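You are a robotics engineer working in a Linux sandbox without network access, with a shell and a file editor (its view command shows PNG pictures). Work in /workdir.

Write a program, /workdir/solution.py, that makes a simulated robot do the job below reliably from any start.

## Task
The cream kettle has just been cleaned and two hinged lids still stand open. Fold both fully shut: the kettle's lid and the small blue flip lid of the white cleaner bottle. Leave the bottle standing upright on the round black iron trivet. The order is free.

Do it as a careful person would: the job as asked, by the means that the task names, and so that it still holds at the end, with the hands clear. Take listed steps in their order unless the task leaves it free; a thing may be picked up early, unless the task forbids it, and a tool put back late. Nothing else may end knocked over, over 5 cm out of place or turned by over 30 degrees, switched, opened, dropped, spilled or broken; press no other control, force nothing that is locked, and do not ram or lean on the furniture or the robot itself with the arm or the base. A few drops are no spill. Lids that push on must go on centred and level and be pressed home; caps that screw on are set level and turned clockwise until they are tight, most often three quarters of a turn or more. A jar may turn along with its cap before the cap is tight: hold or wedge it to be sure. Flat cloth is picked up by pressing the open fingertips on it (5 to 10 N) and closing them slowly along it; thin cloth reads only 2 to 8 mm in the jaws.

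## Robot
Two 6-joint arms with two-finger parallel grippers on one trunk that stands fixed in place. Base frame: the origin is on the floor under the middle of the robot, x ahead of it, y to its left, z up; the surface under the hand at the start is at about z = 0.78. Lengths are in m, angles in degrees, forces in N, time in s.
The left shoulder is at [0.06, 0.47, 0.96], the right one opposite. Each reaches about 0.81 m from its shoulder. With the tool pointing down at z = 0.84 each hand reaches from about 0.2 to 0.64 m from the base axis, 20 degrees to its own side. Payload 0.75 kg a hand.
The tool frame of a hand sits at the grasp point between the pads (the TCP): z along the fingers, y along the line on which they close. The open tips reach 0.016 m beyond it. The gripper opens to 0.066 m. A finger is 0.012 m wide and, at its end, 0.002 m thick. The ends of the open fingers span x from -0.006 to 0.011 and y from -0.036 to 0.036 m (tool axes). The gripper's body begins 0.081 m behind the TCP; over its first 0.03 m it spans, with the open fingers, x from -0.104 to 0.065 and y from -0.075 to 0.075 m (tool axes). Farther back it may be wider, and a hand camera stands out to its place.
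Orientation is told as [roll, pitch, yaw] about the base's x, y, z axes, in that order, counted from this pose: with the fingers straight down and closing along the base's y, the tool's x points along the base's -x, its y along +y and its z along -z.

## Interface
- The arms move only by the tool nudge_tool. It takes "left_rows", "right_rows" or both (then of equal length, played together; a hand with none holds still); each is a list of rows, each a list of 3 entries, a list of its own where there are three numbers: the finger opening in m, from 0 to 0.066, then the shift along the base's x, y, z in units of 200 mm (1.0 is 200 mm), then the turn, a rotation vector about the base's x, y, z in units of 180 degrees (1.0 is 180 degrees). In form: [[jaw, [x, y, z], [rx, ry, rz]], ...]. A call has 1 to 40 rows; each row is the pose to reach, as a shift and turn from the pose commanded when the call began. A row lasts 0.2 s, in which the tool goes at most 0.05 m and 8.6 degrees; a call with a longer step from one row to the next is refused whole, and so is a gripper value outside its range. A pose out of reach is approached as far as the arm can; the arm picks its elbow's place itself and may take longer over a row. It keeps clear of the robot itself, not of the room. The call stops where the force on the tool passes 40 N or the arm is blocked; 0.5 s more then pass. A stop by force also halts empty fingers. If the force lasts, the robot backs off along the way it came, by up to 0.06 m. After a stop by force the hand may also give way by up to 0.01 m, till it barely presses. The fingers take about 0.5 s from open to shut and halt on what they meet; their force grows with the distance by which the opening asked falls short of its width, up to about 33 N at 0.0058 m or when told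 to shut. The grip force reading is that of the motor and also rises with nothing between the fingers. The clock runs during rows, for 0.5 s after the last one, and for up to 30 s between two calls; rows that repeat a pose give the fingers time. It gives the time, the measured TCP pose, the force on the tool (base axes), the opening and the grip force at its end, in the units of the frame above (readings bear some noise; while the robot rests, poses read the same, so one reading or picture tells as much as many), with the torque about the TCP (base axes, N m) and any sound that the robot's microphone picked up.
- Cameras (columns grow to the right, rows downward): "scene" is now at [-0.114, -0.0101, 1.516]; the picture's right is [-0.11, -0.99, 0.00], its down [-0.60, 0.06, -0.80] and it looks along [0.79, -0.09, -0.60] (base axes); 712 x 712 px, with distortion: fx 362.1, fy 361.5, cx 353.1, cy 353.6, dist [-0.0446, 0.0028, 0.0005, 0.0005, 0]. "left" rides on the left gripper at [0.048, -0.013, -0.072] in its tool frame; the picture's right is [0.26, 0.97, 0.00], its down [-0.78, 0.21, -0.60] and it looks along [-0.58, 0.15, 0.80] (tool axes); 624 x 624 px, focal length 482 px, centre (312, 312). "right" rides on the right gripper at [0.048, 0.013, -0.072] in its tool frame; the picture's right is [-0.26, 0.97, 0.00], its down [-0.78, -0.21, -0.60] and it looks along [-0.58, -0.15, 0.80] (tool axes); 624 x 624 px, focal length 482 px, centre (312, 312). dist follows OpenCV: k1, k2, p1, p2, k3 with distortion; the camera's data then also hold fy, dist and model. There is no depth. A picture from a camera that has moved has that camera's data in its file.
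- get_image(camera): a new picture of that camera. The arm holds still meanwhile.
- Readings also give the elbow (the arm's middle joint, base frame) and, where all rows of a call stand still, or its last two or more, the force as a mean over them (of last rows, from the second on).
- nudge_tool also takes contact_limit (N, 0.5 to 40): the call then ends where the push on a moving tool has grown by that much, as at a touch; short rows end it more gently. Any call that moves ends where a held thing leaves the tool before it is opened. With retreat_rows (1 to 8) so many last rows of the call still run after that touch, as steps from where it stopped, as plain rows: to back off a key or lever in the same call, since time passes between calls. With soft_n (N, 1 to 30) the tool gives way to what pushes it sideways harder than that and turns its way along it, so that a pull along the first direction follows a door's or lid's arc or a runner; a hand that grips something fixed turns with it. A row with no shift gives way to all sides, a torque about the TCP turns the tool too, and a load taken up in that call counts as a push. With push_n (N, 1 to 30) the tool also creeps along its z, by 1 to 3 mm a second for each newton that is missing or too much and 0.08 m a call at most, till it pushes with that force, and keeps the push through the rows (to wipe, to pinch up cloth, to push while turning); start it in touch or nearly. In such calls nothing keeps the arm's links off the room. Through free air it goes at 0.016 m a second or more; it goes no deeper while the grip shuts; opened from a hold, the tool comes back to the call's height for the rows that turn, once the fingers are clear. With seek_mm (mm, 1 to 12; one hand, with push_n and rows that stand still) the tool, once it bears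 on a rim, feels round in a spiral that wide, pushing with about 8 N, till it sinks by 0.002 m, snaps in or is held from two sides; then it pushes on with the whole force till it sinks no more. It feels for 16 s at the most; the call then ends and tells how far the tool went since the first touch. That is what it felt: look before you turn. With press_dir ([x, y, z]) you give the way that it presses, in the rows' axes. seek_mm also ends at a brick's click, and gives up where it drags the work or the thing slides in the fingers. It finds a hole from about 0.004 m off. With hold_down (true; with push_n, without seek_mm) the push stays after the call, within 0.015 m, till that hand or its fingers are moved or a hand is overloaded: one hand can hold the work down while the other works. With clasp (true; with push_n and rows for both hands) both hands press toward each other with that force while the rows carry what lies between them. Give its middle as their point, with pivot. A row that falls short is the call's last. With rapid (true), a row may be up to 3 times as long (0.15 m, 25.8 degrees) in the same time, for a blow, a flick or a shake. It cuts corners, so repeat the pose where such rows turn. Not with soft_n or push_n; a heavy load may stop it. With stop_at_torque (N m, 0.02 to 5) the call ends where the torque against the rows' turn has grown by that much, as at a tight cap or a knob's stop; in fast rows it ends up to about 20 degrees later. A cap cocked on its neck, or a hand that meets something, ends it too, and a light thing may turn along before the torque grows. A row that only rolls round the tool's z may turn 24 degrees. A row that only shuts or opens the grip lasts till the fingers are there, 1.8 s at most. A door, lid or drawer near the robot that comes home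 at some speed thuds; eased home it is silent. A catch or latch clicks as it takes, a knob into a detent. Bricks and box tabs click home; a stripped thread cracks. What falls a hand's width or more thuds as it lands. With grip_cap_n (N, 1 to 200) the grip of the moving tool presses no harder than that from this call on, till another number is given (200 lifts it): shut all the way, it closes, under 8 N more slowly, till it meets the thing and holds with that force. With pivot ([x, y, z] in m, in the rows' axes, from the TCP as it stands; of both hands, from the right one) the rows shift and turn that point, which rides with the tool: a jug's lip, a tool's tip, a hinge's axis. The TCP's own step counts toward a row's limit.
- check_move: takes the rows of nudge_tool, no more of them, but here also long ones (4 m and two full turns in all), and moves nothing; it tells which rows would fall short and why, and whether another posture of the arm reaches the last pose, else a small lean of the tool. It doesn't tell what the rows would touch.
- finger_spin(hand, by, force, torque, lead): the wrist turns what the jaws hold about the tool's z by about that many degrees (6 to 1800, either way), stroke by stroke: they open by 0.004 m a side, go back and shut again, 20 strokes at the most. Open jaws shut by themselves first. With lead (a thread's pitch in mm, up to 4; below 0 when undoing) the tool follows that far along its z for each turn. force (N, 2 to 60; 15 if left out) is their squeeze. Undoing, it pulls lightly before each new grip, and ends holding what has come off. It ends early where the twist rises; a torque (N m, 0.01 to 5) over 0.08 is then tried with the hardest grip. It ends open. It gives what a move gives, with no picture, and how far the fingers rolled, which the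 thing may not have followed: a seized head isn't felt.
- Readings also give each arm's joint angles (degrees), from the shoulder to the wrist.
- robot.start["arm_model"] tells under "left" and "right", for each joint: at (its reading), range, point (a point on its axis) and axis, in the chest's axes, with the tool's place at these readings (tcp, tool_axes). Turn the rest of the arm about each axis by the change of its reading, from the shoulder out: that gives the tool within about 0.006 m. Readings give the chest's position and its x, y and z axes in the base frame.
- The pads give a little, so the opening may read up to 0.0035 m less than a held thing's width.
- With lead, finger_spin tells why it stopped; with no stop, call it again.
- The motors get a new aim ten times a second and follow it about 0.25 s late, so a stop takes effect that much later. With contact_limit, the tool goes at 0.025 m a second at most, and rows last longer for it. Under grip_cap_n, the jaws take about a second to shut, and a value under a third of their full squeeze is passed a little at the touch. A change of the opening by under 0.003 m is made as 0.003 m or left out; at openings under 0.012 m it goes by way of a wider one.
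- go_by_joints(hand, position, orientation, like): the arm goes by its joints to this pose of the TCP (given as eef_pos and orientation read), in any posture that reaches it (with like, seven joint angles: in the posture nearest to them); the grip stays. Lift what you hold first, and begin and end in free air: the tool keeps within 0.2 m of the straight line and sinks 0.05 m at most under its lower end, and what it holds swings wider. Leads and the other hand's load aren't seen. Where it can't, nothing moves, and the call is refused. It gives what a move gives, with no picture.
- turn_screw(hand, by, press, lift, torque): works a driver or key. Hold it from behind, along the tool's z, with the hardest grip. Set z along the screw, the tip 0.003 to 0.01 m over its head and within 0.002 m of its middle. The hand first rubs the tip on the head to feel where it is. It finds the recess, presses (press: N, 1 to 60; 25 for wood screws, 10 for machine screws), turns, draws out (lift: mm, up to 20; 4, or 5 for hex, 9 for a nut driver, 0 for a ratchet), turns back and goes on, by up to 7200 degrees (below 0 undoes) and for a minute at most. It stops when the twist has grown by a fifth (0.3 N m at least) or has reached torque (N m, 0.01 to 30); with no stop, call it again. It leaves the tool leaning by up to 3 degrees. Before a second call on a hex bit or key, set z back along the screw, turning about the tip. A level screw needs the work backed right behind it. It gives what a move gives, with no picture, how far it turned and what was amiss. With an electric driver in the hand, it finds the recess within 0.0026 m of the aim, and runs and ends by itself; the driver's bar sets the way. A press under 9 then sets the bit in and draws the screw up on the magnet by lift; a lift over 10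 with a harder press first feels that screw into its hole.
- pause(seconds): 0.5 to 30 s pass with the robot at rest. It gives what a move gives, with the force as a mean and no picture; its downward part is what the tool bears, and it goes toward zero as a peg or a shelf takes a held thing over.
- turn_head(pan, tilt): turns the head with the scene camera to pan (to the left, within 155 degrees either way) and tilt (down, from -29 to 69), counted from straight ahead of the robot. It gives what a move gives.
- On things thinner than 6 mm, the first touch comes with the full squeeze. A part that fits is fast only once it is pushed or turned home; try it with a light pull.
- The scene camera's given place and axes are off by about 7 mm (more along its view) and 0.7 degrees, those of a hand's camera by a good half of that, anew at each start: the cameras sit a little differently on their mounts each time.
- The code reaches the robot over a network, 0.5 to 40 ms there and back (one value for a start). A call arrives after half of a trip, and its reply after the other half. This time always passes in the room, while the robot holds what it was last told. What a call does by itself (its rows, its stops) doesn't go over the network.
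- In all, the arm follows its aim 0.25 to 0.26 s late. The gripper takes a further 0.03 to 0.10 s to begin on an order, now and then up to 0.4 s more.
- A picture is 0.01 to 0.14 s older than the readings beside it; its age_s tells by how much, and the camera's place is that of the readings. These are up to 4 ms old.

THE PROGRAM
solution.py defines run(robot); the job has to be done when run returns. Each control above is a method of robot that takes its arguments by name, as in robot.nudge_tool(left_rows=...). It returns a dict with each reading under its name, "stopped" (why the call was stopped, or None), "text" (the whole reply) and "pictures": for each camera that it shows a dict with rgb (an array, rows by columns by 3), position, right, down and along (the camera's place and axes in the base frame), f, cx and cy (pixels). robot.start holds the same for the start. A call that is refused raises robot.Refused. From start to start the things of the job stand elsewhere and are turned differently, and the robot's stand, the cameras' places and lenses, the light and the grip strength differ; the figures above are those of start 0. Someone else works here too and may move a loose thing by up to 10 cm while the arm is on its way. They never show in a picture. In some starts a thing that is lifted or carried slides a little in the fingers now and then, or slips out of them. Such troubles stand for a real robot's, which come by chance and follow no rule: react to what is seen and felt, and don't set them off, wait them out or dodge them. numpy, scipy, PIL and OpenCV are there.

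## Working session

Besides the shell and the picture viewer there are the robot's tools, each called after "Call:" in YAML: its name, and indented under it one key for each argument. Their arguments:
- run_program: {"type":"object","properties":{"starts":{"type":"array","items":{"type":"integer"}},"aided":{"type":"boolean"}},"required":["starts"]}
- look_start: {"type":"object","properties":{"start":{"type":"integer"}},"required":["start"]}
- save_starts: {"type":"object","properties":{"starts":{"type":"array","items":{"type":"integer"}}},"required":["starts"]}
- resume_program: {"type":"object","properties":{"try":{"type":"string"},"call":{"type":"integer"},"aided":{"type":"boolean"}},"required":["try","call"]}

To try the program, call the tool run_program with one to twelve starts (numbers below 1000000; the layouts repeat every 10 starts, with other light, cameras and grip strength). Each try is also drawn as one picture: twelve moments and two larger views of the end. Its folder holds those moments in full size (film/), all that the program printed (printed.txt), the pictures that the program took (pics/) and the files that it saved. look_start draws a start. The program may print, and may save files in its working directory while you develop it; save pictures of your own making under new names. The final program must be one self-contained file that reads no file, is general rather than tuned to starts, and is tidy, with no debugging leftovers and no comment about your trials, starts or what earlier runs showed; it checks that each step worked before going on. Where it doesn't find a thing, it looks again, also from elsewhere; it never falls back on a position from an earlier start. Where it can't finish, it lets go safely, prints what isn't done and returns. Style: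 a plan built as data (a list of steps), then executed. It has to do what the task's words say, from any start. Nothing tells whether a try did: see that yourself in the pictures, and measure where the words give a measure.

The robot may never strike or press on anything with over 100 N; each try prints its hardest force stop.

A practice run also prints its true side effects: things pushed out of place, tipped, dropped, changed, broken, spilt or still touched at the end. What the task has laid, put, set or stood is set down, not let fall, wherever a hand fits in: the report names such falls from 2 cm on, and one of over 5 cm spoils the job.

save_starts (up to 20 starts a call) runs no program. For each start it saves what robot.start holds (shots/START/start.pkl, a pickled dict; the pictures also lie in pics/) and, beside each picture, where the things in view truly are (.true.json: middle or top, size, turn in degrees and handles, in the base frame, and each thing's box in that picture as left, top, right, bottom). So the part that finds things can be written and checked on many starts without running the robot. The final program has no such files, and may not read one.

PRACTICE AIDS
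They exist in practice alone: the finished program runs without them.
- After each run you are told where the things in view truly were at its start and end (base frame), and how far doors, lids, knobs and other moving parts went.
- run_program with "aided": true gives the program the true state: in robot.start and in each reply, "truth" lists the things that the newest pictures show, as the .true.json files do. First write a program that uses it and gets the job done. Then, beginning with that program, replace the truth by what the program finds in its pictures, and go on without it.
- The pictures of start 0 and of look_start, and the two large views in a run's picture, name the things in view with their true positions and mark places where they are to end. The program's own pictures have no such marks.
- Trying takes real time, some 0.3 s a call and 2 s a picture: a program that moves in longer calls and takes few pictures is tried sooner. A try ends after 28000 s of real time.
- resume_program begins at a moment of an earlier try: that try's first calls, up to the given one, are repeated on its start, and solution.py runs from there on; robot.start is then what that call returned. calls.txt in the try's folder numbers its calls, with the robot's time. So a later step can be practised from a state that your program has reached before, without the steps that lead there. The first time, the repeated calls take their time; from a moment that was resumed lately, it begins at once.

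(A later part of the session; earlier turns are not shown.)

```bash
cd /workdir; cat src/b_sight.py src/c_find.py
```

```text
# --------------------------------------------------------------------------
# Cameras, and their calibration on the grain of the table
# --------------------------------------------------------------------------

BEHIND = -5000.0


class View:
    """A picture with the best known pose of its camera."""

    def __init__(self, camera, picture, q=None):
        self.camera, self.q = camera, q
        self.rgb = np.ascontiguousarray(picture["rgb"])
        self.given = (np.array(picture["position"], float),
                      orthonormal(np.array([picture["right"], picture["down"], picture["along"]], float).T))
        self.position, self.axes = self.given
        self.f = picture["f"]
        self.matrix = np.array([[self.f, 0, picture["cx"] - 0.5],
                                [0, picture.get("fy", self.f), picture["cy"] - 0.5], [0, 0, 1.0]])
        self.dist = np.array(picture.get("dist", np.zeros(5)), float)
        self.slack = np.zeros(6)     # what the arm's model leaves unexplained for this picture
        self.links = 0               # grain matches with other pictures

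    def project(self, points):
        """Pixels of points in the base frame; far outside the picture for those behind the camera."""
        local = (np.asarray(points, float) - self.position) @ self.axes
        depth = np.maximum(local[..., 2], 1e-6)
        x, y = np.clip(local[..., 0] / depth, -2, 2), np.clip(local[..., 1] / depth, -2, 2)
        k1, k2, p1, p2, k3 = self.dist
        r = x * x + y * y
        gain = 1 + r * (k1 + r * (k2 + r * k3))
        x, y = x * gain + 2 * p1 * x * y + p2 * (r + 2 * x * x), y * gain + p1 * (r + 2 * y * y) + 2 * p2 * x * y
        pixels = np.stack([x, y], -1) * np.diag(self.matrix)[:2] + self.matrix[:2, 2]
        pixels[local[..., 2] < 0.01] = BEHIND
        return pixels

    def outline(self, points):
        """Outline in the picture of the convex body that points span, or None where it is behind the camera."""
        pixels = self.project(points)
        pixels = pixels[pixels[:, 0] != BEHIND]
        return cv2.convexHull(pixels.astype(np.float32))[:, 0] if len(pixels) > 2 else None

    def local_rays(self, pixels):
        xy = cv2.undistortPoints(np.asarray(pixels, float).reshape(-1, 1, 2), self.matrix, self.dist)
        return np.c_[xy.reshape(-1, 2), np.ones(len(xy))]

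    def hit(self, pixels, z):
        """Where the rays through pixels meet the level plane at height z."""
        rays = self.local_rays(pixels) @ self.axes.T
        return self.position + rays * ((z - self.position[2]) / np.minimum(rays[:, 2], -1e-6))[:, None]

    def inside(self, pixels, margin=2):
        height, width = self.rgb.shape[:2]
        return ((pixels[..., 0] > margin) & (pixels[..., 0] < width - 1 - margin)
                & (pixels[..., 1] > margin) & (pixels[..., 1] < height - 1 - margin))


def sample(image, pixels):
    """Bilinear values of an image at an array of pixels."""
    flat = np.asarray(pixels, np.float32).reshape(-1, 2)
    padded = np.zeros((-(-len(flat) // 1024) * 1024, 2), np.float32)
    padded[:len(flat)] = flat
    values = cv2.remap(image, padded.reshape(-1, 1024, 2), None, cv2.INTER_LINEAR, borderMode=cv2.BORDER_REPLICATE)
    return values.reshape((-1,) + image.shape[2:])[:len(flat)].reshape(pixels.shape[:-1] + image.shape[2:])


def blur(image, sigma):
    return cv2.GaussianBlur(image, (0, 0), sigma)


def level_grid(x_range, y_range, z, step):
    x, y = np.meshgrid(np.arange(*x_range, step), np.arange(*y_range, step), indexing="ij")
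    return np.stack([x, y, np.full(x.shape, z)], -1)


class Calibration:
    """Finds the cameras' true poses and the arms' joint offsets from the table top that all pictures share."""

    STEP = 0.0015
    FIRST = {"left": 0, "right": 12, "scene": 24}
    ARM_PRIOR = np.r_[np.radians([1.5, 1.5, 1.5, 3, 2, 2]), [0.004] * 3, np.radians([0.5] * 3)]
    PRIOR = np.r_[ARM_PRIOR, ARM_PRIOR, 0.005, 0.005, 0.008, np.radians([0.6] * 3)]
    SLACK = np.r_[[0.001] * 3, np.radians([0.15] * 3)]

    def __init__(self, arms):
        self.arms, self.views, self.pairs = arms, [], []
        self.errors = np.zeros(len(self.PRIOR))
        self.grid = level_grid((0.1, 0.9), (-0.7, 0.7), TABLE, self.STEP)
        self.sift = cv2.SIFT_create(2500, contrastThreshold=0.02, edgeThreshold=15, enable_precise_upscale=True)

    def add(self, view):
        self.place(view)
        self.describe(view)
        shared = [np.count_nonzero(view.cover & other.cover) for other in self.views]
        partners = set(np.argsort(shared)[-4:]) | set(range(min(1, len(shared))))
        self.views.append(view)
        for index in partners:
            rays = self.match(self.views[index], view)
            if rays is not None:
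                self.pairs.append((index, len(self.views) - 1) + rays)
                view.links += len(rays[0])
                self.views[index].links += len(rays[0])
        if view.links:
            self.adjust()

    def place(self, view):
        """Sets a view's pose from the errors found so far; returns its derivative by them."""
        first = self.FIRST[view.camera]
        position, axes = view.given
        jac = np.zeros((6, len(self.errors)))
        frame = axes
        if view.camera != "scene":
            arm = self.arms[view.camera]
            read_tcp, read_tool = arm.chain(view.q)[:2]
            tcp, frame, points, joints = arm.chain(view.q + arm.offset)
            turn = frame @ read_tool.T
            position, axes = tcp + turn @ (position - read_tcp), turn @ axes
            jac[:, first:first + 6] = np.vstack([np.cross(joints, position - points).T, joints.T])
            first += 6
        mount = self.errors[first:first + 6]
        jac[:3, first:first + 3] = jac[3:, first + 3:first + 6] = frame
        view.position = position + frame @ mount[:3] + view.slack[:3]
        view.axes = rot(frame @ mount[3:] + view.slack[3:]) @ axes
        return jac

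    def describe(self, view):
        """Features of the picture as laid flat on the table."""
        pixels = view.project(self.grid)
        seen = view.inside(pixels)
        weight = seen.astype(np.float32)
        grey = np.log(cv2.cvtColor(view.rgb, cv2.COLOR_RGB2GRAY).astype(np.float32) + 8)
        detail = view.f * self.STEP / max(view.position[2] - TABLE, 0.05)
        flat = sample(blur(grey, max(0.3, 0.35 * detail)), pixels) * weight
        flat = blur((flat - blur(flat, 13) / (blur(weight, 13) + 1e-6)) * weight, 0.8)
        flat = np.clip(128 + 300 * flat, 0, 255).astype(np.uint8)
        found = self.sift.detect(flat, cv2.erode(seen.astype(np.uint8), np.ones((9, 9), np.uint8)))
        keys = [cv2.KeyPoint(*key.pt, key.size, 0, key.response, key.octave)
                for key in {key.pt: key for key in found}.values()]
        view.cover, view.spots = seen[::10, ::10], np.zeros((0, 3))
        if keys:
            keys, words = self.sift.compute(flat, keys)
            cells = np.array([key.pt for key in keys])[:, ::-1]
            view.spots = self.grid[0, 0] + np.c_[cells * self.STEP, np.zeros(len(cells))]
            view.words = np.sqrt(words / (words.sum(1, keepdims=True) + 1e-6))
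            view.rays = view.local_rays(view.project(view.spots))

    @staticmethod
    def match(a, b):
        """Rays of two views through the same spots of the table, or None."""
        if min(len(a.spots), len(b.spots)) < 30:
            return None
        likeness = a.words @ b.words.T
        for axis in (0, 1):
            apart = a.spots[:, axis, None].astype(np.float32) - b.spots[:, axis].astype(np.float32)
            likeness[np.abs(apart) > 0.12] = 0
        i, j = np.arange(len(likeness)), likeness.argmax(1)
        best, mutual = likeness[i, j], likeness.argmax(0)[j] == i
        likeness[i, j] = 0
        good = mutual & (best > 0.7) & (1 - best < 0.8 * (1 - likeness.max(1)))
        i, j = i[good], j[good]
        if len(i) < 30:
            return None
        warp, fits = cv2.findHomography(a.spots[i, :2] * 1000, b.spots[j, :2] * 1000, cv2.RANSAC, 2.0, maxIters=3000)
        if warp is None or fits.sum() < 30:
            return None
        keep = np.flatnonzero(fits)
        keep = np.random.default_rng(0).permutation(keep)[:150]
        if a.spots[i[keep], :2].std(0).min() < 0.015:
            return None
        return a.rays[i[keep]], b.rays[j[keep]]

    @staticmethod
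    def landing(view, rays):
        """Where rays meet the table, and the derivative of that by the camera's shift and turn."""
        rays = rays @ view.axes.T
        arms = rays * ((TABLE - view.position[2]) / rays[:, 2])[:, None]
        shift = np.zeros((len(rays), 2, 3))
        shift[:, 0, 0] = shift[:, 1, 1] = 1
        shift[:, :, 2] = -rays[:, :2] / rays[:, 2:]
        return (view.position + arms)[:, :2], np.concatenate([shift, np.cross(arms[:, None], shift)], 2)

    def adjust(self):
        """Robust Gauss-Newton over the shared errors and each picture's own slack."""
        shared, count = len(self.errors), len(self.views)
        prior = np.r_[self.PRIOR, np.tile(self.SLACK, count)] ** -2
        for scale in (0.02, 0.005, 0.002, 0.001, 0.0007, 0.0007):
            chain = np.hstack([np.vstack([self.place(view) for view in self.views]), np.eye(6 * count)])
            hessian, gradient = np.zeros((6 * count, 6 * count)), np.zeros(6 * count)
            for a, b, rays_a, rays_b in self.pairs:
                (at_a, jac_a), (at_b, jac_b) = self.landing(self.views[a], rays_a), self.landing(self.views[b], rays_b)
                gap = at_a - at_b
                jac = np.concatenate([jac_a, -jac_b], 2)
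                for column, index in ((2, a), (8, b)):   # gaps count relative to the cameras' heights
                    jac[:, :, column] -= 0.5 * gap / (self.views[index].position[2] - TABLE)
                weight = np.repeat(1 / (1 + (gap ** 2).sum(1) / scale ** 2), 2) / 0.001 ** 2
                jac, cells = jac.reshape(-1, 12), np.r_[6 * a:6 * a + 6, 6 * b:6 * b + 6]
                hessian[np.ix_(cells, cells)] += jac.T @ (jac * weight[:, None])
                gradient[cells] += jac.T @ (gap.ravel() * weight)
            state = np.concatenate([self.errors] + [view.slack for view in self.views])
            state -= np.linalg.solve(chain.T @ hessian @ chain + np.diag(prior), chain.T @ gradient + prior * state)
            self.errors = state[:shared]
            for view, slack in zip(self.views, state[shared:].reshape(-1, 6)):
                view.slack = slack
            for hand, arm in self.arms.items():
                arm.offset = self.errors[self.FIRST[hand]:self.FIRST[hand] + 6]
        for view in self.views:
            self.place(view)


# --------------------------------------------------------------------------
# The things, found by fitting their outlines to the pictures
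# --------------------------------------------------------------------------

BLUE, PALE, DARK, PLAIN = np.eye(4)      # what a part of a thing looks like
WORKPLACE = (0.24, 0.70), (-0.60, 0.60)


def evidence(view, hidden, table_colours):
    """Gives a view maps, fine to coarse, of how blue, pale, dark and plain it is beside the table's colour."""
    free = np.ones(view.rgb.shape[:2], np.uint8)
    for points in hidden:
        outline = view.outline(points)
        if outline is not None:
            cv2.fillConvexPoly(free, np.int32(outline), 0)
    log = np.log(blur(view.rgb.astype(np.float32), 0.7) + 6)
    pixels = view.project(level_grid((0.28, 0.62), (-0.45, 0.45), TABLE, 0.01))
    pixels = pixels[view.inside(pixels) & (sample(free, pixels) > 0)]
    if len(pixels) > 300:
        table_colours.append(np.median(sample(log, pixels), axis=0))
    log -= np.median(table_colours or log.reshape(-1, 3), axis=0)
    light = log.mean(2)
    blue = np.tanh((log[..., 2] - log[..., 0] - 0.7) / 0.2)
    dark = np.tanh((-light - 0.45) / 0.5)
    pale = np.maximum(np.tanh((light - 0.35) / 0.35), 0.5 * blue)
    maps = np.dstack([blue, pale, dark, -dark, np.ones_like(blue)]) * free[..., None]
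    view.maps = []
    for _ in range(5):
        view.maps.append(np.int8(100 * maps))
        height, width = maps.shape[0] // 2, maps.shape[1] // 2
        maps = maps[:2 * height, :2 * width].reshape(height, 2, width, 2, -1).mean((1, 3))


def drum(radius, bottom, top, count=24):
    return np.vstack([ring(radius, bottom, count), ring(radius, top, count)])


def rod(start, end, radius):
    ball = radius * np.vstack([np.eye(3), -np.eye(3)])
    return np.vstack([ball + start, ball + end])


@dataclass
class Thing:
    foot: np.ndarray
    axes: np.ndarray = field(default_factory=lambda: np.eye(3))
    lid: float = 0.0

    def at(self, points):
        return self.foot + np.asarray(points) @ self.axes.T

    def on_lid(self, angle, along, above):
        """A point of the lid, counted from its hinge, when the lid stands open by angle."""
        return self.at(self.HINGE + rot([0, -math.radians(angle), 0]) @ [along, 0, above])

    def lid_points(self):
        return self.at(self.HINGE + self.LID @ rot([0, -math.radians(self.lid), 0]).T)

    def moved(self, x=0.0, y=0.0, yaw=0.0, lid=0.0, z=0.0, roll=0.0, pitch=0.0):
        """The thing shifted, and turned about its landmark."""
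        axes = rot([roll, pitch, 0]) @ rot_z(yaw) @ self.axes
        return type(self)(self.at(self.MARK) + [x, y, z] - axes @ self.MARK, axes, float(np.clip(self.lid + lid, 0, 150)))


class Kettle(Thing):
    """Its x runs from the handle to the spout."""
    NAME, GRAIN, LOOK = "kettle", 0.003, DARK
    MARK = np.array([0.0, 0.0, 0.196])
    HINGE = np.array([-0.062, 0.0, 0.199])
    LID = np.minimum(drum(0.06, 0.0, 0.008) + [0.062, 0, 0], 0.1)
    WIDE_OPEN = 82.0
    HANDLE = [[-0.068, 0, 0.18], [-0.115, 0, 0.175], [-0.128, 0, 0.15], [-0.125, 0, 0.06], [-0.085, 0, 0.045]]
    BODY = [(DARK, drum(0.078, 0.0, 0.016)), (PALE, np.vstack([ring(0.078, 0.02, 24), ring(0.06, 0.196, 24)])),
            (DARK, np.vstack([ring(0.057, 0.197, 24), [[0.085, 0, 0.197]]]))]
    BODY += [(DARK, rod(start, end, 0.011)) for start, end in zip(HANDLE, HANDLE[1:])]

    def parts(self):
        return [(look, self.at(points)) for look, points in self.BODY] + [(DARK, self.lid_points())]


class Trivet(Thing):
    NAME, GRAIN, LOOK = "trivet", 0.003, DARK
    RADIUS, HEIGHT = 0.09, 0.018
    MARK = np.array([0.0, 0.0, HEIGHT])
    BODY = [(PLAIN, ring(0.125, 0.0, 24)), (DARK, drum(RADIUS, 0.004, HEIGHT))]

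    def parts(self):
        return [(look, self.at(points)) for look, points in self.BODY]


def oval(half_thick, half_wide, z):
    circle = ring(1.0, 0.0, 20)
    return np.sign(circle) * np.abs(circle) ** 0.7 * [half_thick, half_wide, 0] + [0, 0, z]


class Bottle(Thing):
    """Its x runs from the lid's hinge to the lid's tab, through the body's thin side."""
    NAME, GRAIN, LOOK = "bottle", 0.001, BLUE
    MARK = np.array([0.0, 0.0, 0.2])
    HINGE = np.array([-0.02, 0.0, 0.207])
    LID = drum(0.02, -0.002, 0.008) + [0.02, 0, 0]
    CAP = drum(0.02, 0.19, 0.205)
    BODY = np.vstack([oval(0.02, 0.036, 0.0), oval(0.023, 0.04, 0.015), oval(0.023, 0.04, 0.15), ring(0.016, 0.19, 20)])

    def parts(self):
        return [(0.15 * PALE, self.at(self.BODY)), (BLUE, self.at(self.CAP)), (BLUE, self.lid_points())]


def overlap(view, parts, mark, grain):
    """The areas at the mark's distance, for each look, that agree with the picture on balance, and that it shows."""
    scale = view.f / max(norm(mark - view.position), 0.04)
    level = int(np.clip(round(math.log2(scale * grain)), 0, len(view.maps) - 1))
    maps, shrink = view.maps[level], 2 ** level
    parts = sorted(parts, key=lambda part: -norm(part[1].mean(0) - view.position))
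    drawn = [(look, (outline + 0.5) / shrink - 0.5) for look, points in parts
             if (outline := view.outline(points)) is not None]
    corners = np.vstack([outline for _, outline in drawn] or [[-9, -9]])
    left, top = np.maximum(np.floor(corners.min(0)) - 1, 0).astype(int)
    right, bottom = np.maximum(np.ceil(corners.max(0)) + 2, 0).astype(int)
    window = maps[top:bottom, left:right]
    if not window.size:
        return np.zeros(4), np.zeros(4)
    canvas = np.zeros(window.shape[:2] + (4,), np.uint8)
    for look, outline in drawn:
        cv2.fillConvexPoly(canvas, np.int32((outline - [left, top]) * 16), (255 * look).tolist(), cv2.LINE_AA, 4)
    sums = canvas.reshape(-1, 4).T.astype(np.float32) @ window.reshape(-1, 5).astype(np.float32)
    sums *= (shrink / scale) ** 2 / (255 * 100)
    return sums.diagonal(), sums[:, 4]


def score(thing, views, mark=None, coarse=1):
    parts, mark = thing.parts(), thing.at(thing.MARK) if mark is None else mark
    return sum(overlap(view, parts, mark, coarse * thing.GRAIN)[0].sum() for view in views)


def refine(thing, views, **steps):
    """The best fit near a guess; steps names what may change, and by about how much."""
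    mark = thing.at(thing.MARK)
    for size in (1.0, 0.4):
        def varied(x, start=thing):
            return start.moved(**{name: step * value for (name, step), value in zip(steps.items(), x)})
        best = minimize(lambda x: -score(varied(x), views, mark), np.zeros(len(steps)), method="Nelder-Mead",
                        options={"initial_simplex": size * np.eye(len(steps) + 1, len(steps), -1),
                                 "xatol": 0.04, "fatol": 1.0, "maxfev": 50 * len(steps)})
        thing = varied(best.x)
    return thing


def spots(kind, views, height, spacing):
    """Places at a height where the views, on balance, show the look of a thing's landmark."""
    grid = level_grid(*WORKPLACE, height, spacing).reshape(-1, 3)
    votes = np.zeros(len(grid))
    for view in views:
        pixels = view.project(grid)
        votes += sample(view.maps[2][..., :4] @ np.float32(kind.LOOK), (pixels + 0.5) / 4 - 0.5) * view.inside(pixels)
    return grid[votes > 0.3 * max(votes.max(), 1)]


def best_of(guesses, views, count=1, coarse=2):
    """The best guesses that lie apart from each other."""
    chosen = []
    for guess in sorted(guesses, key=lambda thing: -score(thing, views, coarse=coarse)):
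        if len(chosen) < count and all(norm(guess.foot - other.foot) > 0.04 for other in chosen):
            chosen.append(guess)
    return chosen


def turns(count):
    return np.linspace(0, 2 * math.pi, count, endpoint=False)


def find_kettle(views):
    guesses = [Kettle(spot - Kettle.MARK) for spot in spots(Kettle, views, TABLE + Kettle.MARK[2], 0.025)]
    fits = []
    for guess in best_of(guesses, views, 2, 3):
        guess = refine(guess, views, x=0.015, y=0.015)
        options = [guess.moved(yaw=yaw, lid=lid) for yaw in turns(24) for lid in (0, Kettle.WIDE_OPEN)]
        fits.append(refine(best_of(options, views)[0], views, x=0.008, y=0.008, yaw=0.15))
    return best_of(fits, views, coarse=1)


def find_trivet(views):
    guesses = [Trivet(spot - Trivet.MARK) for spot in spots(Trivet, views, TABLE + Trivet.HEIGHT, 0.02)]
    return best_of([refine(guess, views, x=0.015, y=0.015) for guess in best_of(guesses, views, 2, 3)], views, coarse=1)


def find_standing_bottle(views, floor):
    guesses = [Bottle(spot - Bottle.MARK) for spot in spots(Bottle, views, floor + Bottle.MARK[2], 0.008)]
    fits = []
    for guess in best_of(guesses, views, 2, 3):
        guess = refine(guess, views, x=0.008, y=0.008)
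        options = [guess.moved(yaw=yaw, lid=lid) for yaw in turns(16) for lid in (0, 45, 90, 125)]
        fits.append(refine(best_of(options, views)[0], views, x=0.004, y=0.004, yaw=0.2, lid=15))
    return best_of(fits, views, coarse=1)
```

```bash
cd /workdir; cat src/d_rig.py; cat dev/e4.py; cat dev/e5.py
```

```text
# --------------------------------------------------------------------------
# The robot, moved in true coordinates
# --------------------------------------------------------------------------

# Balls (x, y, z in tool axes, radius) that enclose the open gripper with its cameras.
HAND_BALLS = np.array([[0, 0.033, 0.005, 0.013], [0, -0.033, 0.005, 0.013], [0, 0, 0.005, 0.013],
                       [0.01, 0.04, -0.04, 0.03], [0.01, -0.04, -0.04, 0.03],
                       [0.02, 0.06, -0.1, 0.045], [0.02, -0.06, -0.1, 0.045], [0.03, 0, -0.09, 0.045],
                       [-0.085, 0, -0.115, 0.045], [0, 0, -0.16, 0.05]])
NOTICED = np.radians([0.04, 0.2, 0.08, 0.08, 0.08, 0.08])    # smaller moves of a joint are not worth its friction


class Rig:
    def __init__(self, robot):
        self.robot = robot
        self.state = dict(robot.start)
        self.arms = {hand: Arm(hand, robot.start) for hand in HANDS}
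        self.calibration = Calibration(self.arms)
        self.table_colours = {camera: [] for camera in CAMERAS}
        self.jaw = {hand: OPEN for hand in HANDS}
        self.way = {hand: np.zeros(6) for hand in HANDS}     # how each joint moved last
        self.clicks = 0

    def note(self, reply):
        self.state.update(reply)
        self.clicks += "click" in str(reply.get("heard"))
        return reply

    def joints(self, hand):
        return np.radians(self.state[hand + "_joint angles"])[JOINTS]

    def pose(self, hand):
        return self.arms[hand].true_pose(self.joints(hand))

    def opening(self, hand):
        return self.state[hand + "_opening"]

    def look(self, camera):
        picture = self.robot.get_image(camera=camera)["pictures"][camera]
        view = View(camera, picture, self.joints(camera) if camera in HANDS else None)
        self.calibration.add(view)
        hidden = []
        for hand, arm in self.arms.items():
            hidden += arm.fingers(self.joints(hand), self.opening(hand))
            if hand != camera:
                hidden += arm.links(self.joints(hand))
        evidence(view, hidden, self.table_colours[camera])
        return view

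    def play(self, hand, postures, jaw=None, rest=1):
        """Takes a hand through joint postures that lie one row apart, leading each joint by its friction."""
        if not postures:
            raise Trouble("the %s hand cannot reach along its path" % hand)
        arm, q = self.arms[hand], self.joints(hand)
        if jaw is not None:
            self.jaw[hand] = jaw
        poses = [arm.chain(q + arm.lead(q, self.way[hand]))[:2]]
        way = np.where(np.abs(np.array(postures) - q).max(0) > NOTICED, self.way[hand], 0)
        for posture in postures:
            moved = np.abs(posture - q) > NOTICED
            way, q = np.where(moved, np.sign(posture - q), way), np.where(moved, posture, q)
            (at, facing), (position, axes) = poses[-1], arm.chain(posture + arm.lead(posture, way))[:2]
            turn = rotvec(axes @ facing.T)
            count = max(1, math.ceil(max(norm(position - at) / 0.047, norm(turn) / math.radians(8.3))))
            poses += [(at + (position - at) * k / count, rot(turn * k / count) @ facing) for k in range(1, count + 1)]
        poses += poses[-1:] * rest
        self.way[hand] = way
        for first in range(0, len(poses) - 1, 40):
            at, facing = poses[first]
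            self.send(hand, [(position - at, rotvec(axes @ facing.T)) for position, axes in poses[first + 1:first + 41]])

    def send(self, hand, moves, **options):
        rows = [[self.jaw[hand], (shift / 0.2).tolist(), (turn / math.pi).tolist()] for shift, turn in moves]
        try:
            stopped = self.note(self.robot.nudge_tool(**{hand + "_rows": rows}, **options))["stopped"]
        except self.robot.Refused as refusal:
            stopped = refusal
        if stopped:
            self.way[hand] = np.zeros(6)
            raise Trouble("the %s hand was stopped: %s" % (hand, stopped))

    def glide(self, hand, poses, step):
        self.play(hand, self.arms[hand].trace(self.joints(hand), poses, step))

    def stroke(self, hand, targets, step):
        self.play(hand, self.arms[hand].stroke(self.joints(hand), targets, step))

    def settle(self, hand, target, point=np.zeros(3), within=0.002):
        """Makes up for what the soft joints have left between a point of the tool and its target."""
        for _ in range(3):
            tcp, tool = self.pose(hand)
            if norm(tcp + tool @ point - target) > within:
                self.play(hand, [self.arms[hand].bend(self.joints(hand), point, target, 2)])

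    def grip(self, hand, jaw, **options):
        """Moves the fingers and waits until they have come to rest."""
        self.jaw[hand] = jaw
        for _ in range(5):
            before = self.opening(hand)
            self.send(hand, [(np.zeros(3), np.zeros(3))] * 4, **options)
            if abs(self.opening(hand) - before) < 0.0005 or abs(self.opening(hand) - jaw) < 0.002:
                return

    def room(self, hand, q, posts):
        """Least gap between the hand with its forearm and upright cylinders (x, y, radius, top)."""
        arm = self.arms[hand]
        tcp, tool, points, _ = arm.chain(q + arm.offset)
        forearm = np.linspace(points[4], points[2], 5)
        centres = np.vstack([tcp + HAND_BALLS[:, :3] @ tool.T, forearm])
        return gap(centres, np.r_[HAND_BALLS[:, 3], [0.05] * len(forearm)], posts)

    def swing(self, hand, goal):
        arm, q = self.arms[hand], self.joints(hand)
        fine = [arm.chain(posture)[:2] for posture in np.linspace(q, goal, 21)]
        count = 20 * max(max(norm(b[0] - a[0]) / 0.035, norm(rotvec(b[1] @ a[1].T)) / math.radians(7.5))
                         for a, b in zip(fine, fine[1:]))
        self.play(hand, list(np.linspace(q, goal, math.ceil(count) + 2)[1:]), jaw=OPEN, rest=2)

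    def travel(self, hand, goal, posts):
        """Swings an empty hand to a posture, with the shoulder raised as far as it takes to pass over the posts."""
        start = self.joints(hand)
        if np.abs(goal - start).max() < math.radians(2):
            return
        needed = min(0.025, self.room(hand, start, posts), self.room(hand, goal, posts)) - 0.005
        for raised in np.radians([0, 8, 16, 24, 32, 45]):
            lift = np.array([0, -raised, 0, 0, 0, 0])
            stops = [start, start + lift, goal + lift, goal] if raised else [start, goal]
            if all(self.room(hand, q, posts) > needed for a, b in zip(stops, stops[1:]) for q in np.linspace(a, b, 25)):
                for stop in stops[1:]:
                    self.swing(hand, stop)
                return
        raise Trouble("the %s hand finds no clear way" % hand)

    def withdraw(self, hand, distance):
        """Backs a hand off along its fingers."""
        arm, q = self.arms[hand], self.joints(hand)
        tcp, tool = self.pose(hand)
        back = -distance * tool[:, 2]
        self.play(hand, arm.trace(q, [(tcp + back, tool)], 0.012) or arm.stroke(q, [arm.nib(q) + back], 0.012))


def gap(centres, radii, posts):
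    """Least gap between balls and upright cylinders (x, y, radius, top)."""
    posts = np.array(posts)
    aside = np.linalg.norm(centres[:, None, :2] - posts[:, :2], axis=2) - posts[:, 2]
    above = centres[:, 2:] - posts[:, 3]
    return (np.hypot(np.maximum(aside, 0), np.maximum(above, 0)) - np.reshape(radii, (-1, 1))).min()

CAP_TOP, CAP_RADIUS = 0.205, 0.02
FLIP_HINGE = np.array([0.0, 0.02, 0.207])
FLIP_THICK = 0.008
KETTLE_HINGE = np.array([-0.062, 0.0, 0.199])
TRIVET_TOP = 0.018
GRIP_HEIGHT = 0.193

@dataclass
class Thing:
    foot: np.ndarray
    axes: np.ndarray
    lid: float = 0.0
    def at(self, points): return self.foot + np.asarray(points) @ self.axes.T

class Job:
    def __init__(s, robot):
        s.robot=robot; s.rig=Rig(robot); s.kettle=s.bottle=s.trivet=None
    def see(s):
        T=s.robot.truth
        b=T['cream cleaner']; s.bottle=Thing(np.array(b['centre'])-UP*0.103,rot_z(math.radians(b['yaw'])),T['cream cleaner flip lid']['now'])
        L=T['kettle lid']; u=np.cross(UP,unit(L['axis'])); s.kettle=Thing(np.array(L['pivot'])+0.062*u-0.199*UP,rot_z(math.atan2(u[1],u[0])),L['now'])
        t=T['trivet']; c=np.array(t.get('top',t.get('centre'))); c[2]=TABLE; s.trivet=Thing(c,rot_z(math.radians(t['yaw'])))
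    def posts(s, bottle=True):
        if s.kettle is None: return [[0.6,0,0.4,1.11]]
        P=[[0.6,0,0.45,TABLE+0.04]]+[[0.85,y,0.23,1.0] for y in np.arange(-.6,.61,.15)]
        P+=[[*s.kettle.foot[:2],0.08,TABLE+0.225],[*s.kettle.at([-0.11,0,0])[:2],0.03,TABLE+0.19]]
        if s.kettle.lid>10: P+=[[*s.kettle.at([-0.055,y,0])[:2],0.03,TABLE+0.32] for y in (-0.035,0,0.035)]
        if bottle:
            P+=[[*s.bottle.foot[:2],0.042,s.bottle.foot[2]+0.17],[*s.bottle.foot[:2],0.022,s.bottle.foot[2]+0.216]]
            if s.bottle.lid>10: P+=[[*s.bottle.at([0,0.03,0])[:2],0.022,s.bottle.foot[2]+0.25]]
        return P
    def go(s,h,p,lean,roll):
        arm=s.rig.arms[h]; p=np.array(p)*[1,arm.side,1]
        s.rig.travel(h,arm.posture(p,aim(arm.azimuth(p),lean,roll)),s.posts(),jaw=OPEN)
    def park(s,h): s.go(h,[0.27,0.45,1.19],0,0)

def survey(job):
    rig=job.rig
    for h in HANDS: job.park(h)
    rig.note(job.robot.turn_head(pan=0,tilt=48)); rig.look('scene')
    for h in ('right','left'):
        for p,lean,roll in (([.3,.3,1.19],0,0),([.44,.17,1.2],45,160),([.36,.12,1.21],65,160),([.3,.2,1.18],10,30)):
            job.go(h,p,lean,roll*-rig.arms[h].side); rig.look(h)
        job.park(h)
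    rig.look('scene'); job.see()

def stroke_posture(job,h,points,u,posts,best_slope):
    arm=job.rig.arms[h]; options=[]
    for lean in (0,10,20,30,40,50):
        for azimuth in np.radians(np.arange(0,360,30)) if lean else [0]:
            z=aim(azimuth,lean,0)[:,2]
            for twist in (0,15,-15):
                ahead=rot_z(math.radians(twist))@u
                x=-unit(ahead-z*(ahead@z))
                slope=math.radians(13)-math.atan2(z@u,-z[2])
                aside=math.asin(z@np.cross(UP,u))
                cost=abs(math.degrees(slope)-best_slope)+0.3*abs(math.degrees(aside))+0.4*abs(twist)
                options.append((cost,slope,np.c_[x,np.cross(z,x),z]))
    for cost,slope,axes in sorted(options,key=lambda o:o[0]):
        poses=[(p-axes@[-0.005,0,TIP],axes) for p in points(slope)]
        q=arm.posture(*poses[0])
        path=None if q is None else job.rig.trace(h,poses,0.05,start=q)
        if path and all(p[2]>math.radians(25) and p[4]>math.radians(15) and abs(p[5])<math.radians(168) and job.rig.room(h,p,posts)>0.005 for p in path):
            print('stroke cost %.0f slope %.0f'%(cost,math.degrees(slope)),np.degrees(q).round())
            return q,poses
    raise Trouble('no posture')

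def shut_flip(job):
    rig=job.rig; h='right'
    for attempt in range(3):
        b=job.bottle; piv=b.at(FLIP_HINGE); u=-b.axes[:,1]
        def on(a,r,t=FLIP_THICK):
            a=math.radians(a); return piv+u*(r*math.cos(a)-t*math.sin(a))+UP*(r*math.sin(a)+t*math.cos(a))
        def points(slope):
            P=[]
            for a in np.linspace(b.lid+18,90,5):
                d=0.009+0.00037*(a-90); P.append(on(a,0.04)-d*(UP+u*math.tan(max(slope,math.radians(90-a)))))
            P+=[on(a,0.031) for a in (75,60,45)]+[on(30,0.03),on(20,0.029),on(12,0.028)]
            return [np.r_[P[0][:2],piv[2]+0.065]]+P
        posts=job.posts(False)
        q,poses=stroke_posture(job,h,points,u,posts,0)
        rig.travel(h,q,job.posts(),jaw=OPEN); rig.look(h); job.see()
        if norm(job.bottle.foot-b.foot)<0.004: break
        print('MOVED',b.foot,job.bottle.foot)
    rig.grip(h,0.0); rig.sounds=''
    rig.reach(h,*poses[1],0.012)
    def show(k):
        job.robot.get_image(camera='scene'); p,R=rig.pose(h); d=p+R@[-0.005,0,TIP]-piv; e=p-poses[min(k,len(poses)-1)][0]
        print(k,'tip %.4f %.4f'%(d@u,d[2]),'err',(e*1000).round(1),job.robot.bottle())
    for k in range(2,len(poses)):
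        rig.glide(h,[poses[k]],0.003,rest=1)
        if k in (3,): show(k)
    rig.press(h,3); print(rig.force(h)); show(99)
    p,R=rig.pose(h); rig.glide(h,[(p+UP*0.06,R)],0.008); rig.grip(h,OPEN); rig.look(h); job.see()

def shut_kettle(job):
    rig=job.rig; h='left'
    for attempt in range(3):
        k=job.kettle; piv=k.at(KETTLE_HINGE); u=k.axes[:,0]
        def on(a,r,t=0.01):
            a=math.radians(a); return piv+u*(r*math.cos(a)-t*math.sin(a))+UP*(r*math.sin(a)+t*math.cos(a))
        def points(slope):
            back=on(82,0.07,0.05+0.01*math.tan(slope))
            return [back+UP*0.06,back]+[on(a,0.072,0.028) for a in (80,65,50,35,20,8)]
        lid=k.lid; k.lid=0; posts=job.posts()[:]; k.lid=lid
        posts=[p for p in posts if norm(np.array(p[:2])-k.foot[:2])>0.01]
        q,poses=stroke_posture(job,h,points,u,posts,20)
        rig.travel(h,q,job.posts(),jaw=OPEN); rig.look(h); job.see()
        if norm(job.kettle.foot-k.foot)<0.004: break
        print('MOVED',k.foot,job.kettle.foot)
    rig.grip(h,0.0); rig.reach(h,*poses[1],0.012,within=0.003)
    rig.glide(h,poses[2:],0.006,rest=1)
    rig.press(h,3); print(rig.force(h)); p,R=rig.pose(h); d=p+R@[-0.005,0,TIP]-piv; print('kettle tip %.4f %.4f'%(d@u,d[2]))
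    rig.glide(h,[(p+UP*0.08,R)],0.012); job.see(); job.kettle.lid=0
    job.go(h,[.44,.17,1.2],45,-160); rig.look(h); job.go(h,[.3,.2,1.18],10,-30); rig.look(h); job.park(h); rig.look('scene'); job.see()

def carry(job):
    rig=job.rig; h='right'; arm=rig.arms[h]
    job.go(h,[.44,.17,1.2],45,160); rig.look(h); job.see()
    for attempt in range(3):
        b=job.bottle; g=b.at([0,0,GRIP_HEIGHT]); R=aim(arm.azimuth(g),50,0); Z=R[:,2]
        rig.travel(h,arm.posture(g-0.085*Z,R),job.posts(),jaw=OPEN); rig.look(h); job.see()
        if norm(job.bottle.foot-b.foot)<0.004: break
        print('MOVED',b.foot,job.bottle.foot)
    rig.reach(h,g-0.03*Z,R,0.012); rig.reach(h,g+0.002*Z,R,0.008)
    rig.grip(h,0.0,grip_cap_n=8); rig.grip(h,0.0,grip_cap_n=200); rig.look(h); print('grip',rig.opening(h),rig.state[h+'_finger_force'],job.robot.bottle())
    def show(tag):
        rig.look(h); rig.look('scene'); job.see(); print(tag,rig.pose(h)[0],rig.opening(h),job.robot.bottle())
    rig.reach(h,g+UP*0.035,R,0.005,within=0.003); show('lifted')
    t=job.trivet.foot+UP*(TRIVET_TOP+GRIP_HEIGHT); R2=aim(arm.azimuth(t),50,0)
    rig.reach(h,t+UP*0.017,R2,0.01,within=0.003); show('over')
    if rig.opening(h)>0.02:
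        rig.glide(h,[(t+UP*0.008,R2)],0.003,rest=1)
        rig.press(h,2); job.robot.get_image(camera='scene'); print('down',rig.pose(h)[0],rig.force(h),job.robot.bottle())
    rig.grip(h,0.046); rig.grip(h,OPEN); p,R=rig.pose(h)
    rig.glide(h,[(p-0.09*R[:,2],R)],0.01); show('off')
    job.go(h,[.44,.1,1.2],45,160); rig.look(h); job.park(h); rig.look('scene')

def run(robot):
    robot=Spy(robot); job=Job(robot)
    try:
        for step in (survey,shut_kettle,shut_flip,carry): step(job)
    finally:
        robot.save()

CAP_TOP, CAP_RADIUS = 0.205, 0.02
FLIP_HINGE = np.array([0.0, 0.02, 0.207])
FLIP_THICK = 0.008
KETTLE_HINGE = np.array([-0.062, 0.0, 0.199])
TRIVET_TOP = 0.018
GRIP_HEIGHT = 0.193

@dataclass
class Thing:
    foot: np.ndarray
    axes: np.ndarray
    lid: float = 0.0
    def at(self, points): return self.foot + np.asarray(points) @ self.axes.T

class Job:
    def __init__(s, robot):
        s.robot=robot; s.rig=Rig(robot); s.kettle=s.bottle=s.trivet=None
    def see(s):
        T=s.robot.truth
        b=T['cream cleaner']; s.bottle=Thing(np.array(b['centre'])-UP*0.103,rot_z(math.radians(b['yaw'])),T['cream cleaner flip lid']['now'])
        L=T['kettle lid']; u=np.cross(UP,unit(L['axis'])); s.kettle=Thing(np.array(L['pivot'])+0.062*u-0.199*UP,rot_z(math.atan2(u[1],u[0])),L['now'])
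        t=T['trivet']; c=np.array(t.get('top',t.get('centre'))); c[2]=TABLE; s.trivet=Thing(c,rot_z(math.radians(t['yaw'])))
    def posts(s, bottle=True):
        if s.kettle is None: return [[0.6,0,0.4,1.11]]
        P=[[0.6,0,0.45,TABLE+0.04]]+[[0.85,y,0.23,1.0] for y in np.arange(-.6,.61,.15)]
        P+=[[*s.kettle.foot[:2],0.08,TABLE+0.225],[*s.kettle.at([-0.11,0,0])[:2],0.03,TABLE+0.19]]
        if s.kettle.lid>10: P+=[[*s.kettle.at([-0.055,y,0])[:2],0.03,TABLE+0.32] for y in (-0.035,0,0.035)]
        if bottle:
            P+=[[*s.bottle.foot[:2],0.042,s.bottle.foot[2]+0.17],[*s.bottle.foot[:2],0.022,s.bottle.foot[2]+0.216]]
            if s.bottle.lid>10: P+=[[*s.bottle.at([0,0.03,0])[:2],0.022,s.bottle.foot[2]+0.25]]
        return P
    def go(s,h,p,lean,roll):
        arm=s.rig.arms[h]; p=np.array(p)*[1,arm.side,1]
        s.rig.travel(h,arm.posture(p,aim(arm.azimuth(p),lean,roll)),s.posts(),jaw=OPEN)
    def park(s,h): s.go(h,[0.27,0.45,1.19],0,0)

def survey(job):
    rig=job.rig
    for h in HANDS: job.park(h)
    rig.note(job.robot.turn_head(pan=0,tilt=48)); rig.look('scene')
    for h in ('right',):
        for p,lean,roll in (([.3,.3,1.19],0,0),([.44,.17,1.2],45,160),([.36,.12,1.21],65,160),([.3,.2,1.18],10,30)):
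            job.go(h,p,lean,roll*-rig.arms[h].side); rig.look(h)
    job.see()


NIB=np.array([-0.005,0,TIP])
def bent(arm,q,targets,step):
    tcp,tool=arm.true_pose(q); at=tcp+tool@NIB; out=[]
    for t in targets:
        n=max(1,math.ceil(norm(t-at)/step))
        for k in range(1,n+1):
            q=arm.bend(q,NIB,at+(t-at)*k/n)
            if q is None: return None
            out.append(q)
        at=t
    return out

def stroke_posture(job,h,points,u,posts,best_slope):
    arm=job.rig.arms[h]; options=[]
    for lean in (0,10,20,30,40):
        for azimuth in np.radians(np.arange(0,360,30)) if lean else [0]:
            z=aim(azimuth,lean,0)[:,2]
            for twist in (0,15,-15):
                ahead=rot_z(math.radians(twist))@u
                x=-unit(ahead-z*(ahead@z))
                slope=math.radians(13)-math.atan2(z@u,-z[2])
                aside=math.asin(z@np.cross(UP,u))
                cost=abs(math.degrees(slope)-best_slope)+0.3*abs(math.degrees(aside))+0.4*abs(twist)
                options.append((cost,slope,np.c_[x,np.cross(z,x),z]))
    for cost,slope,axes in sorted(options,key=lambda o:o[0]):
        P=points(slope); poses=[(p-axes@NIB,axes) for p in P[:2]]
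        q=arm.posture(*poses[0])
        path=None if q is None else job.rig.trace(h,poses,0.05,start=q)
        more=path and bent(arm,path[-1],P[2:],0.05)
        if more and all(p[2]>math.radians(25) and p[4]>math.radians(40) and abs(p[5])<math.radians(168) and job.rig.room(h,p,posts)>0.005 for p in path+more):
            print('stroke cost %.0f slope %.0f'%(cost,math.degrees(slope)),np.degrees(q).round(),np.degrees(path[-1]).round(),np.degrees(more[-1]).round())
            return q,poses,P
    raise Trouble('no posture')

RADIUS=0.031
def shut_flip(job):
    rig=job.rig; h='right'; arm=rig.arms[h]
    for attempt in range(3):
        b=job.bottle; piv=b.at(FLIP_HINGE); u=-b.axes[:,1]
        def on(a,r,t=FLIP_THICK):
            a=math.radians(a); return piv+u*(r*math.cos(a)-t*math.sin(a))+UP*(r*math.sin(a)+t*math.cos(a))
        def points(slope):
            P=[]
            for a in np.linspace(b.lid+22,90,5):
                d=0.04-RADIUS+0.00042*(a-90); P.append(on(a,0.04)-d*(UP+u*math.tan(max(slope,math.radians(90-a)))))
            P+=[on(a,RADIUS) for a in (75,60,45)]+[on(30,RADIUS-.001),on(20,RADIUS-.002),on(12,RADIUS-.003),on(0,RADIUS-.005,0.004)]
            return [np.r_[P[0][:2],piv[2]+0.065]]+P
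        posts=job.posts(False)
        q,poses,P=stroke_posture(job,h,points,u,posts,0)
        rig.travel(h,q,job.posts(),jaw=OPEN); rig.look(h); job.see()
        if norm(job.bottle.foot-b.foot)<0.004: break
        print('MOVED',b.foot,job.bottle.foot)
    rig.grip(h,0.0); rig.sounds=''
    def show(k,pic=True):
        if pic: job.robot.get_image(camera='scene')
        p,R=rig.pose(h); tip=p+R@NIB; d=tip-piv; e=tip-P[k]; bb=job.robot.truth['cream cleaner']
        print(k,'tip %.4f %.4f'%(d@u,d[2]),'err %.1f %.1f %.1f'%(e@u*1e3,e@np.cross(UP,u)*1e3,e[2]*1e3),'sh %.1f'%math.degrees(rig.joints(h)[1]),(bb['tilt'],job.robot.truth['cream cleaner flip lid']['now']) if pic else '')
    q0=rig.joints(h)
    rig.glide(h,[(poses[1][0]+UP*0.002,poses[1][1])],0.012,rest=1); show(1,False)
    for _ in range(2):
        rig.play(h,bent(arm,rig.joints(h),[P[1]],0.006),rest=1); show(1,False)
    q=rig.joints(h)
    for k in range(2,len(P)):
        path=bent(arm,q,[P[k]],0.003); rig.play(h,path,origin=q); q=path[-1]; show(k)
    rig.play(h,bent(arm,rig.joints(h),[P[-1]+UP*0.06],0.008)); rig.grip(h,OPEN); rig.look(h); job.see()

def run(robot):
    robot=Spy(robot); job=Job(robot)
    try:
        for step in (survey,shut_flip): step(job)
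    finally:
        robot.save()
```

```bash
cd /workdir; cat dev/dbg.py dev/replay.py dev/t16.py dev/t18.py
```

```text
import pickle
np.set_printoptions(precision=4,suppress=True,linewidth=200)
class Spy:
    def __init__(s,robot):
        s._r=robot; s.start=robot.start; s.Refused=robot.Refused; s.truth={}; s.log=[('start',{},robot.start)]; s._t(robot.start)
    def _t(s,r):
        for t in reversed(r.get('truth') or []): s.truth[t['name']]=t
    def __getattr__(s,n):
        f=getattr(s._r,n)
        def g(**kw):
            r=f(**kw); s._t(r); s.log.append((n,kw,r))
            extra=[l for l in r['text'].split('\n') if not l.startswith(('time','left','right','chest','head','taken'))]
            if extra: print('   [%d %s]'%(len(s.log)-1,n),' | '.join(extra)[:300])
            return r
        return g
    def save(s): pickle.dump(s.log,open('log.pkl','wb'))
    def bottle(s):
        b=s.truth['cream cleaner']; l=s.truth['cream cleaner flip lid']
        return 'bottle %s tilt %s yaw %s lid %s'%(b['centre'],b['tilt'],b['yaw'],l['now'])
import pickle,sys,os,glob
SRC=['a_base','b_sight','c_find']
exec(''.join(open('/workdir/src/%s.py'%n).read() for n in SRC))
np.set_printoptions(precision=4,suppress=True,linewidth=200)
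def replay(run):
    """calibrated views of a logged try, each with the truth of its moment"""
    cache='/workdir/runs/%s/views.pkl'%run
    L=pickle.load(open('/workdir/runs/%s/log.pkl'%run,'rb'))
    st=dict(L[0][2]); arms={h:Arm(h,st) for h in HANDS}
    if os.path.exists(cache):
        D,off=pickle.load(open(cache,'rb')); V=[]
        for d in D:
            c=d['camera']; v=View(c,L[d['call']][2]['pictures'][c]); v.__dict__.update(d); V.append(v)
        for h in HANDS: arms[h].offset=off[h]
        return L,V,arms
    cal=Calibration(arms); V=[]; truth={}
    for i,(n,k,r) in enumerate(L):
        st.update(r)
        for t in reversed(r.get('truth') or []): truth[t['name']]=t
        if n=='get_image':
            c=k['camera']; p=r['pictures'][c]
            v=View(c,p) if c=='scene' else View(c,p,np.radians(st[c+'_joint angles'])[JOINTS])
            v.call=i; v.truth=dict(truth); cal.add(v); V.append(v)
    keep=('camera','q','position','axes','call','truth','links','slack')
    pickle.dump(([{k:getattr(v,k) for k in keep} for v in V],{h:arms[h].offset for h in HANDS}),open(cache,'wb'))
    print(run,'errors',np.degrees(cal.errors[:6]).round(1),(cal.errors[6:9]*1e3).round(1),np.degrees(cal.errors[12:18]).round(1),(cal.errors[18:21]*1e3).round(1))
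    return L,V,arms
from util import gam,poly,mont
def crop(v,p,half,size,draw=(),g=0.55):
    c=v.project(np.array([p]))[0]; r=half*v.f/max((np.array(p)-v.position)@v.axes[:,2],0.03); k=size/(2*r)
    M=np.array([[k,0,size/2-k*c[0]],[0,k,size/2-k*c[1]]])
    im=cv2.warpAffine(gam(v.rgb,g),M,(size,size),flags=cv2.INTER_CUBIC)
    for d in draw: poly(im,np.clip(v.project(d)*k+M[:,2],-5000,5000))
    return im

def shaded(run):
    L,V,arms=replay(run); st={}; cols={c:[] for c in ('scene','left','right')}; by={v.call:v for v in V}
    for i,(n,k,r) in enumerate(L):
        st.update(r)
        if i in by:
            v=by[i]; hid=[]
            for h in HANDS:
                q=np.radians(st[h+'_joint angles'])[JOINTS]
                hid+=arms[h].fingers(q,st[h+'_opening'])+(arms[h].links(q) if h!=v.camera else [])
            evidence(v,hid,cols[v.camera])
    return L,V,arms
def true_things(T):
    b=T['cream cleaner']; B=Bottle(np.array(b['centre'])-UP*0.103,rot_z(math.radians(b['yaw']-90)),T['cream cleaner flip lid']['now'])
    Ld=T['kettle lid']; u=np.cross(UP,unit(Ld['axis'])); K=Kettle(np.array(Ld['pivot'])+0.062*u-0.199*UP,rot_z(math.atan2(u[1],u[0])),Ld['now'])
    t=T['trivet']; c=np.array(t.get('top',t.get('centre'))); c[2]=TABLE
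    return K,Trivet(c),B
def diff(a,b):
    return '%s d %s yaw %+.0f lid %.0f/%.0f'%(a.NAME,((a.at(a.MARK)-b.at(b.MARK))*1e3).round(1),math.degrees(wrap(math.atan2(a.axes[1,0],a.axes[0,0])-math.atan2(b.axes[1,0],b.axes[0,0]))),a.lid,b.lid)
def show(v,things,p,half,size=320):
    c=v.project(np.array([p]))[0]; r=half*v.f/max((np.array(p)-v.position)@v.axes[:,2],0.03); k=size/(2*r)
    M=np.array([[k,0,size/2-k*c[0]],[0,k,size/2-k*c[1]]]); im=gam(v.rgb,0.6)
    im[v.maps[0][...,4]==0,0]//=3
    im=cv2.warpAffine(im,M,(size,size),flags=cv2.INTER_CUBIC)
    for t in things:
        for _,pts in t.parts():
            o=v.outline(pts)
            if o is not None: poly(im,np.clip(np.r_[o,o[:1]]*k+M[:,2],-5000,5000))
    return im
def fills(t,views):
    o=[]
    for v in views:
        a,b=overlap(v,t.parts(),t.at(t.MARK),t.GRAIN); o.append('/'.join('%.2f'%(x/y) for x,y in zip(a,b) if y>1e-5)+'(%.0f)'%(b@t.LOOK*1e4))
    return ' '.join(o)
exec(open('replay.py').read())
import time
ims=[]
for run in sys.argv[1:]:
    L,V,arms=shaded(run); S=V[:10]; K,T,B=true_things(S[-1].truth); out=[]
    for f,t in ((find_kettle,K),(find_trivet,T),(lambda v:find_standing_bottle(v,TABLE),B)):
        t0=time.time(); r=f(S)[0]; out.append(r); print(run,diff(r,t),'%.1fs'%(time.time()-t0),fills(r,S))
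    ims+=[show(S[i],out,np.array([0.47,0.03,0.88]),0.33,400) for i in (0,2,3,7,8)]
mont(ims[:15],5,'/workdir/m0.png')
exec(open('replay.py').read())
import time
for run in sys.argv[1:]:
    L,V,arms=shaded(run); S=V[:10]; K,T,B=true_things(S[-1].truth); out=[]
    ref=[find_kettle(S)[0],find_trivet(S)[0],find_standing_bottle(S,TABLE)[0]]
    def ag(t,S):
        a=np.array([overlap(v,t.parts(),t.at(t.MARK),t.GRAIN) for v in S]).sum(0); return '%.2f(%.0f)'%(a[0].sum()/max(a[1].sum(),1e-9),a[0].sum()*1e4)
    for sub in ([9],[9,1,5],[9,2],[9,7]):
        W=[V[i] for i in sub]; o=[]
        for f,t in zip((find_kettle,find_trivet,lambda v:find_standing_bottle(v,TABLE)),ref):
            r=f(W); o.append(diff(r[0],t)+' '+ag(r[0],W) if r else 'none')
        print(run,sub,' | '.join(o))
```

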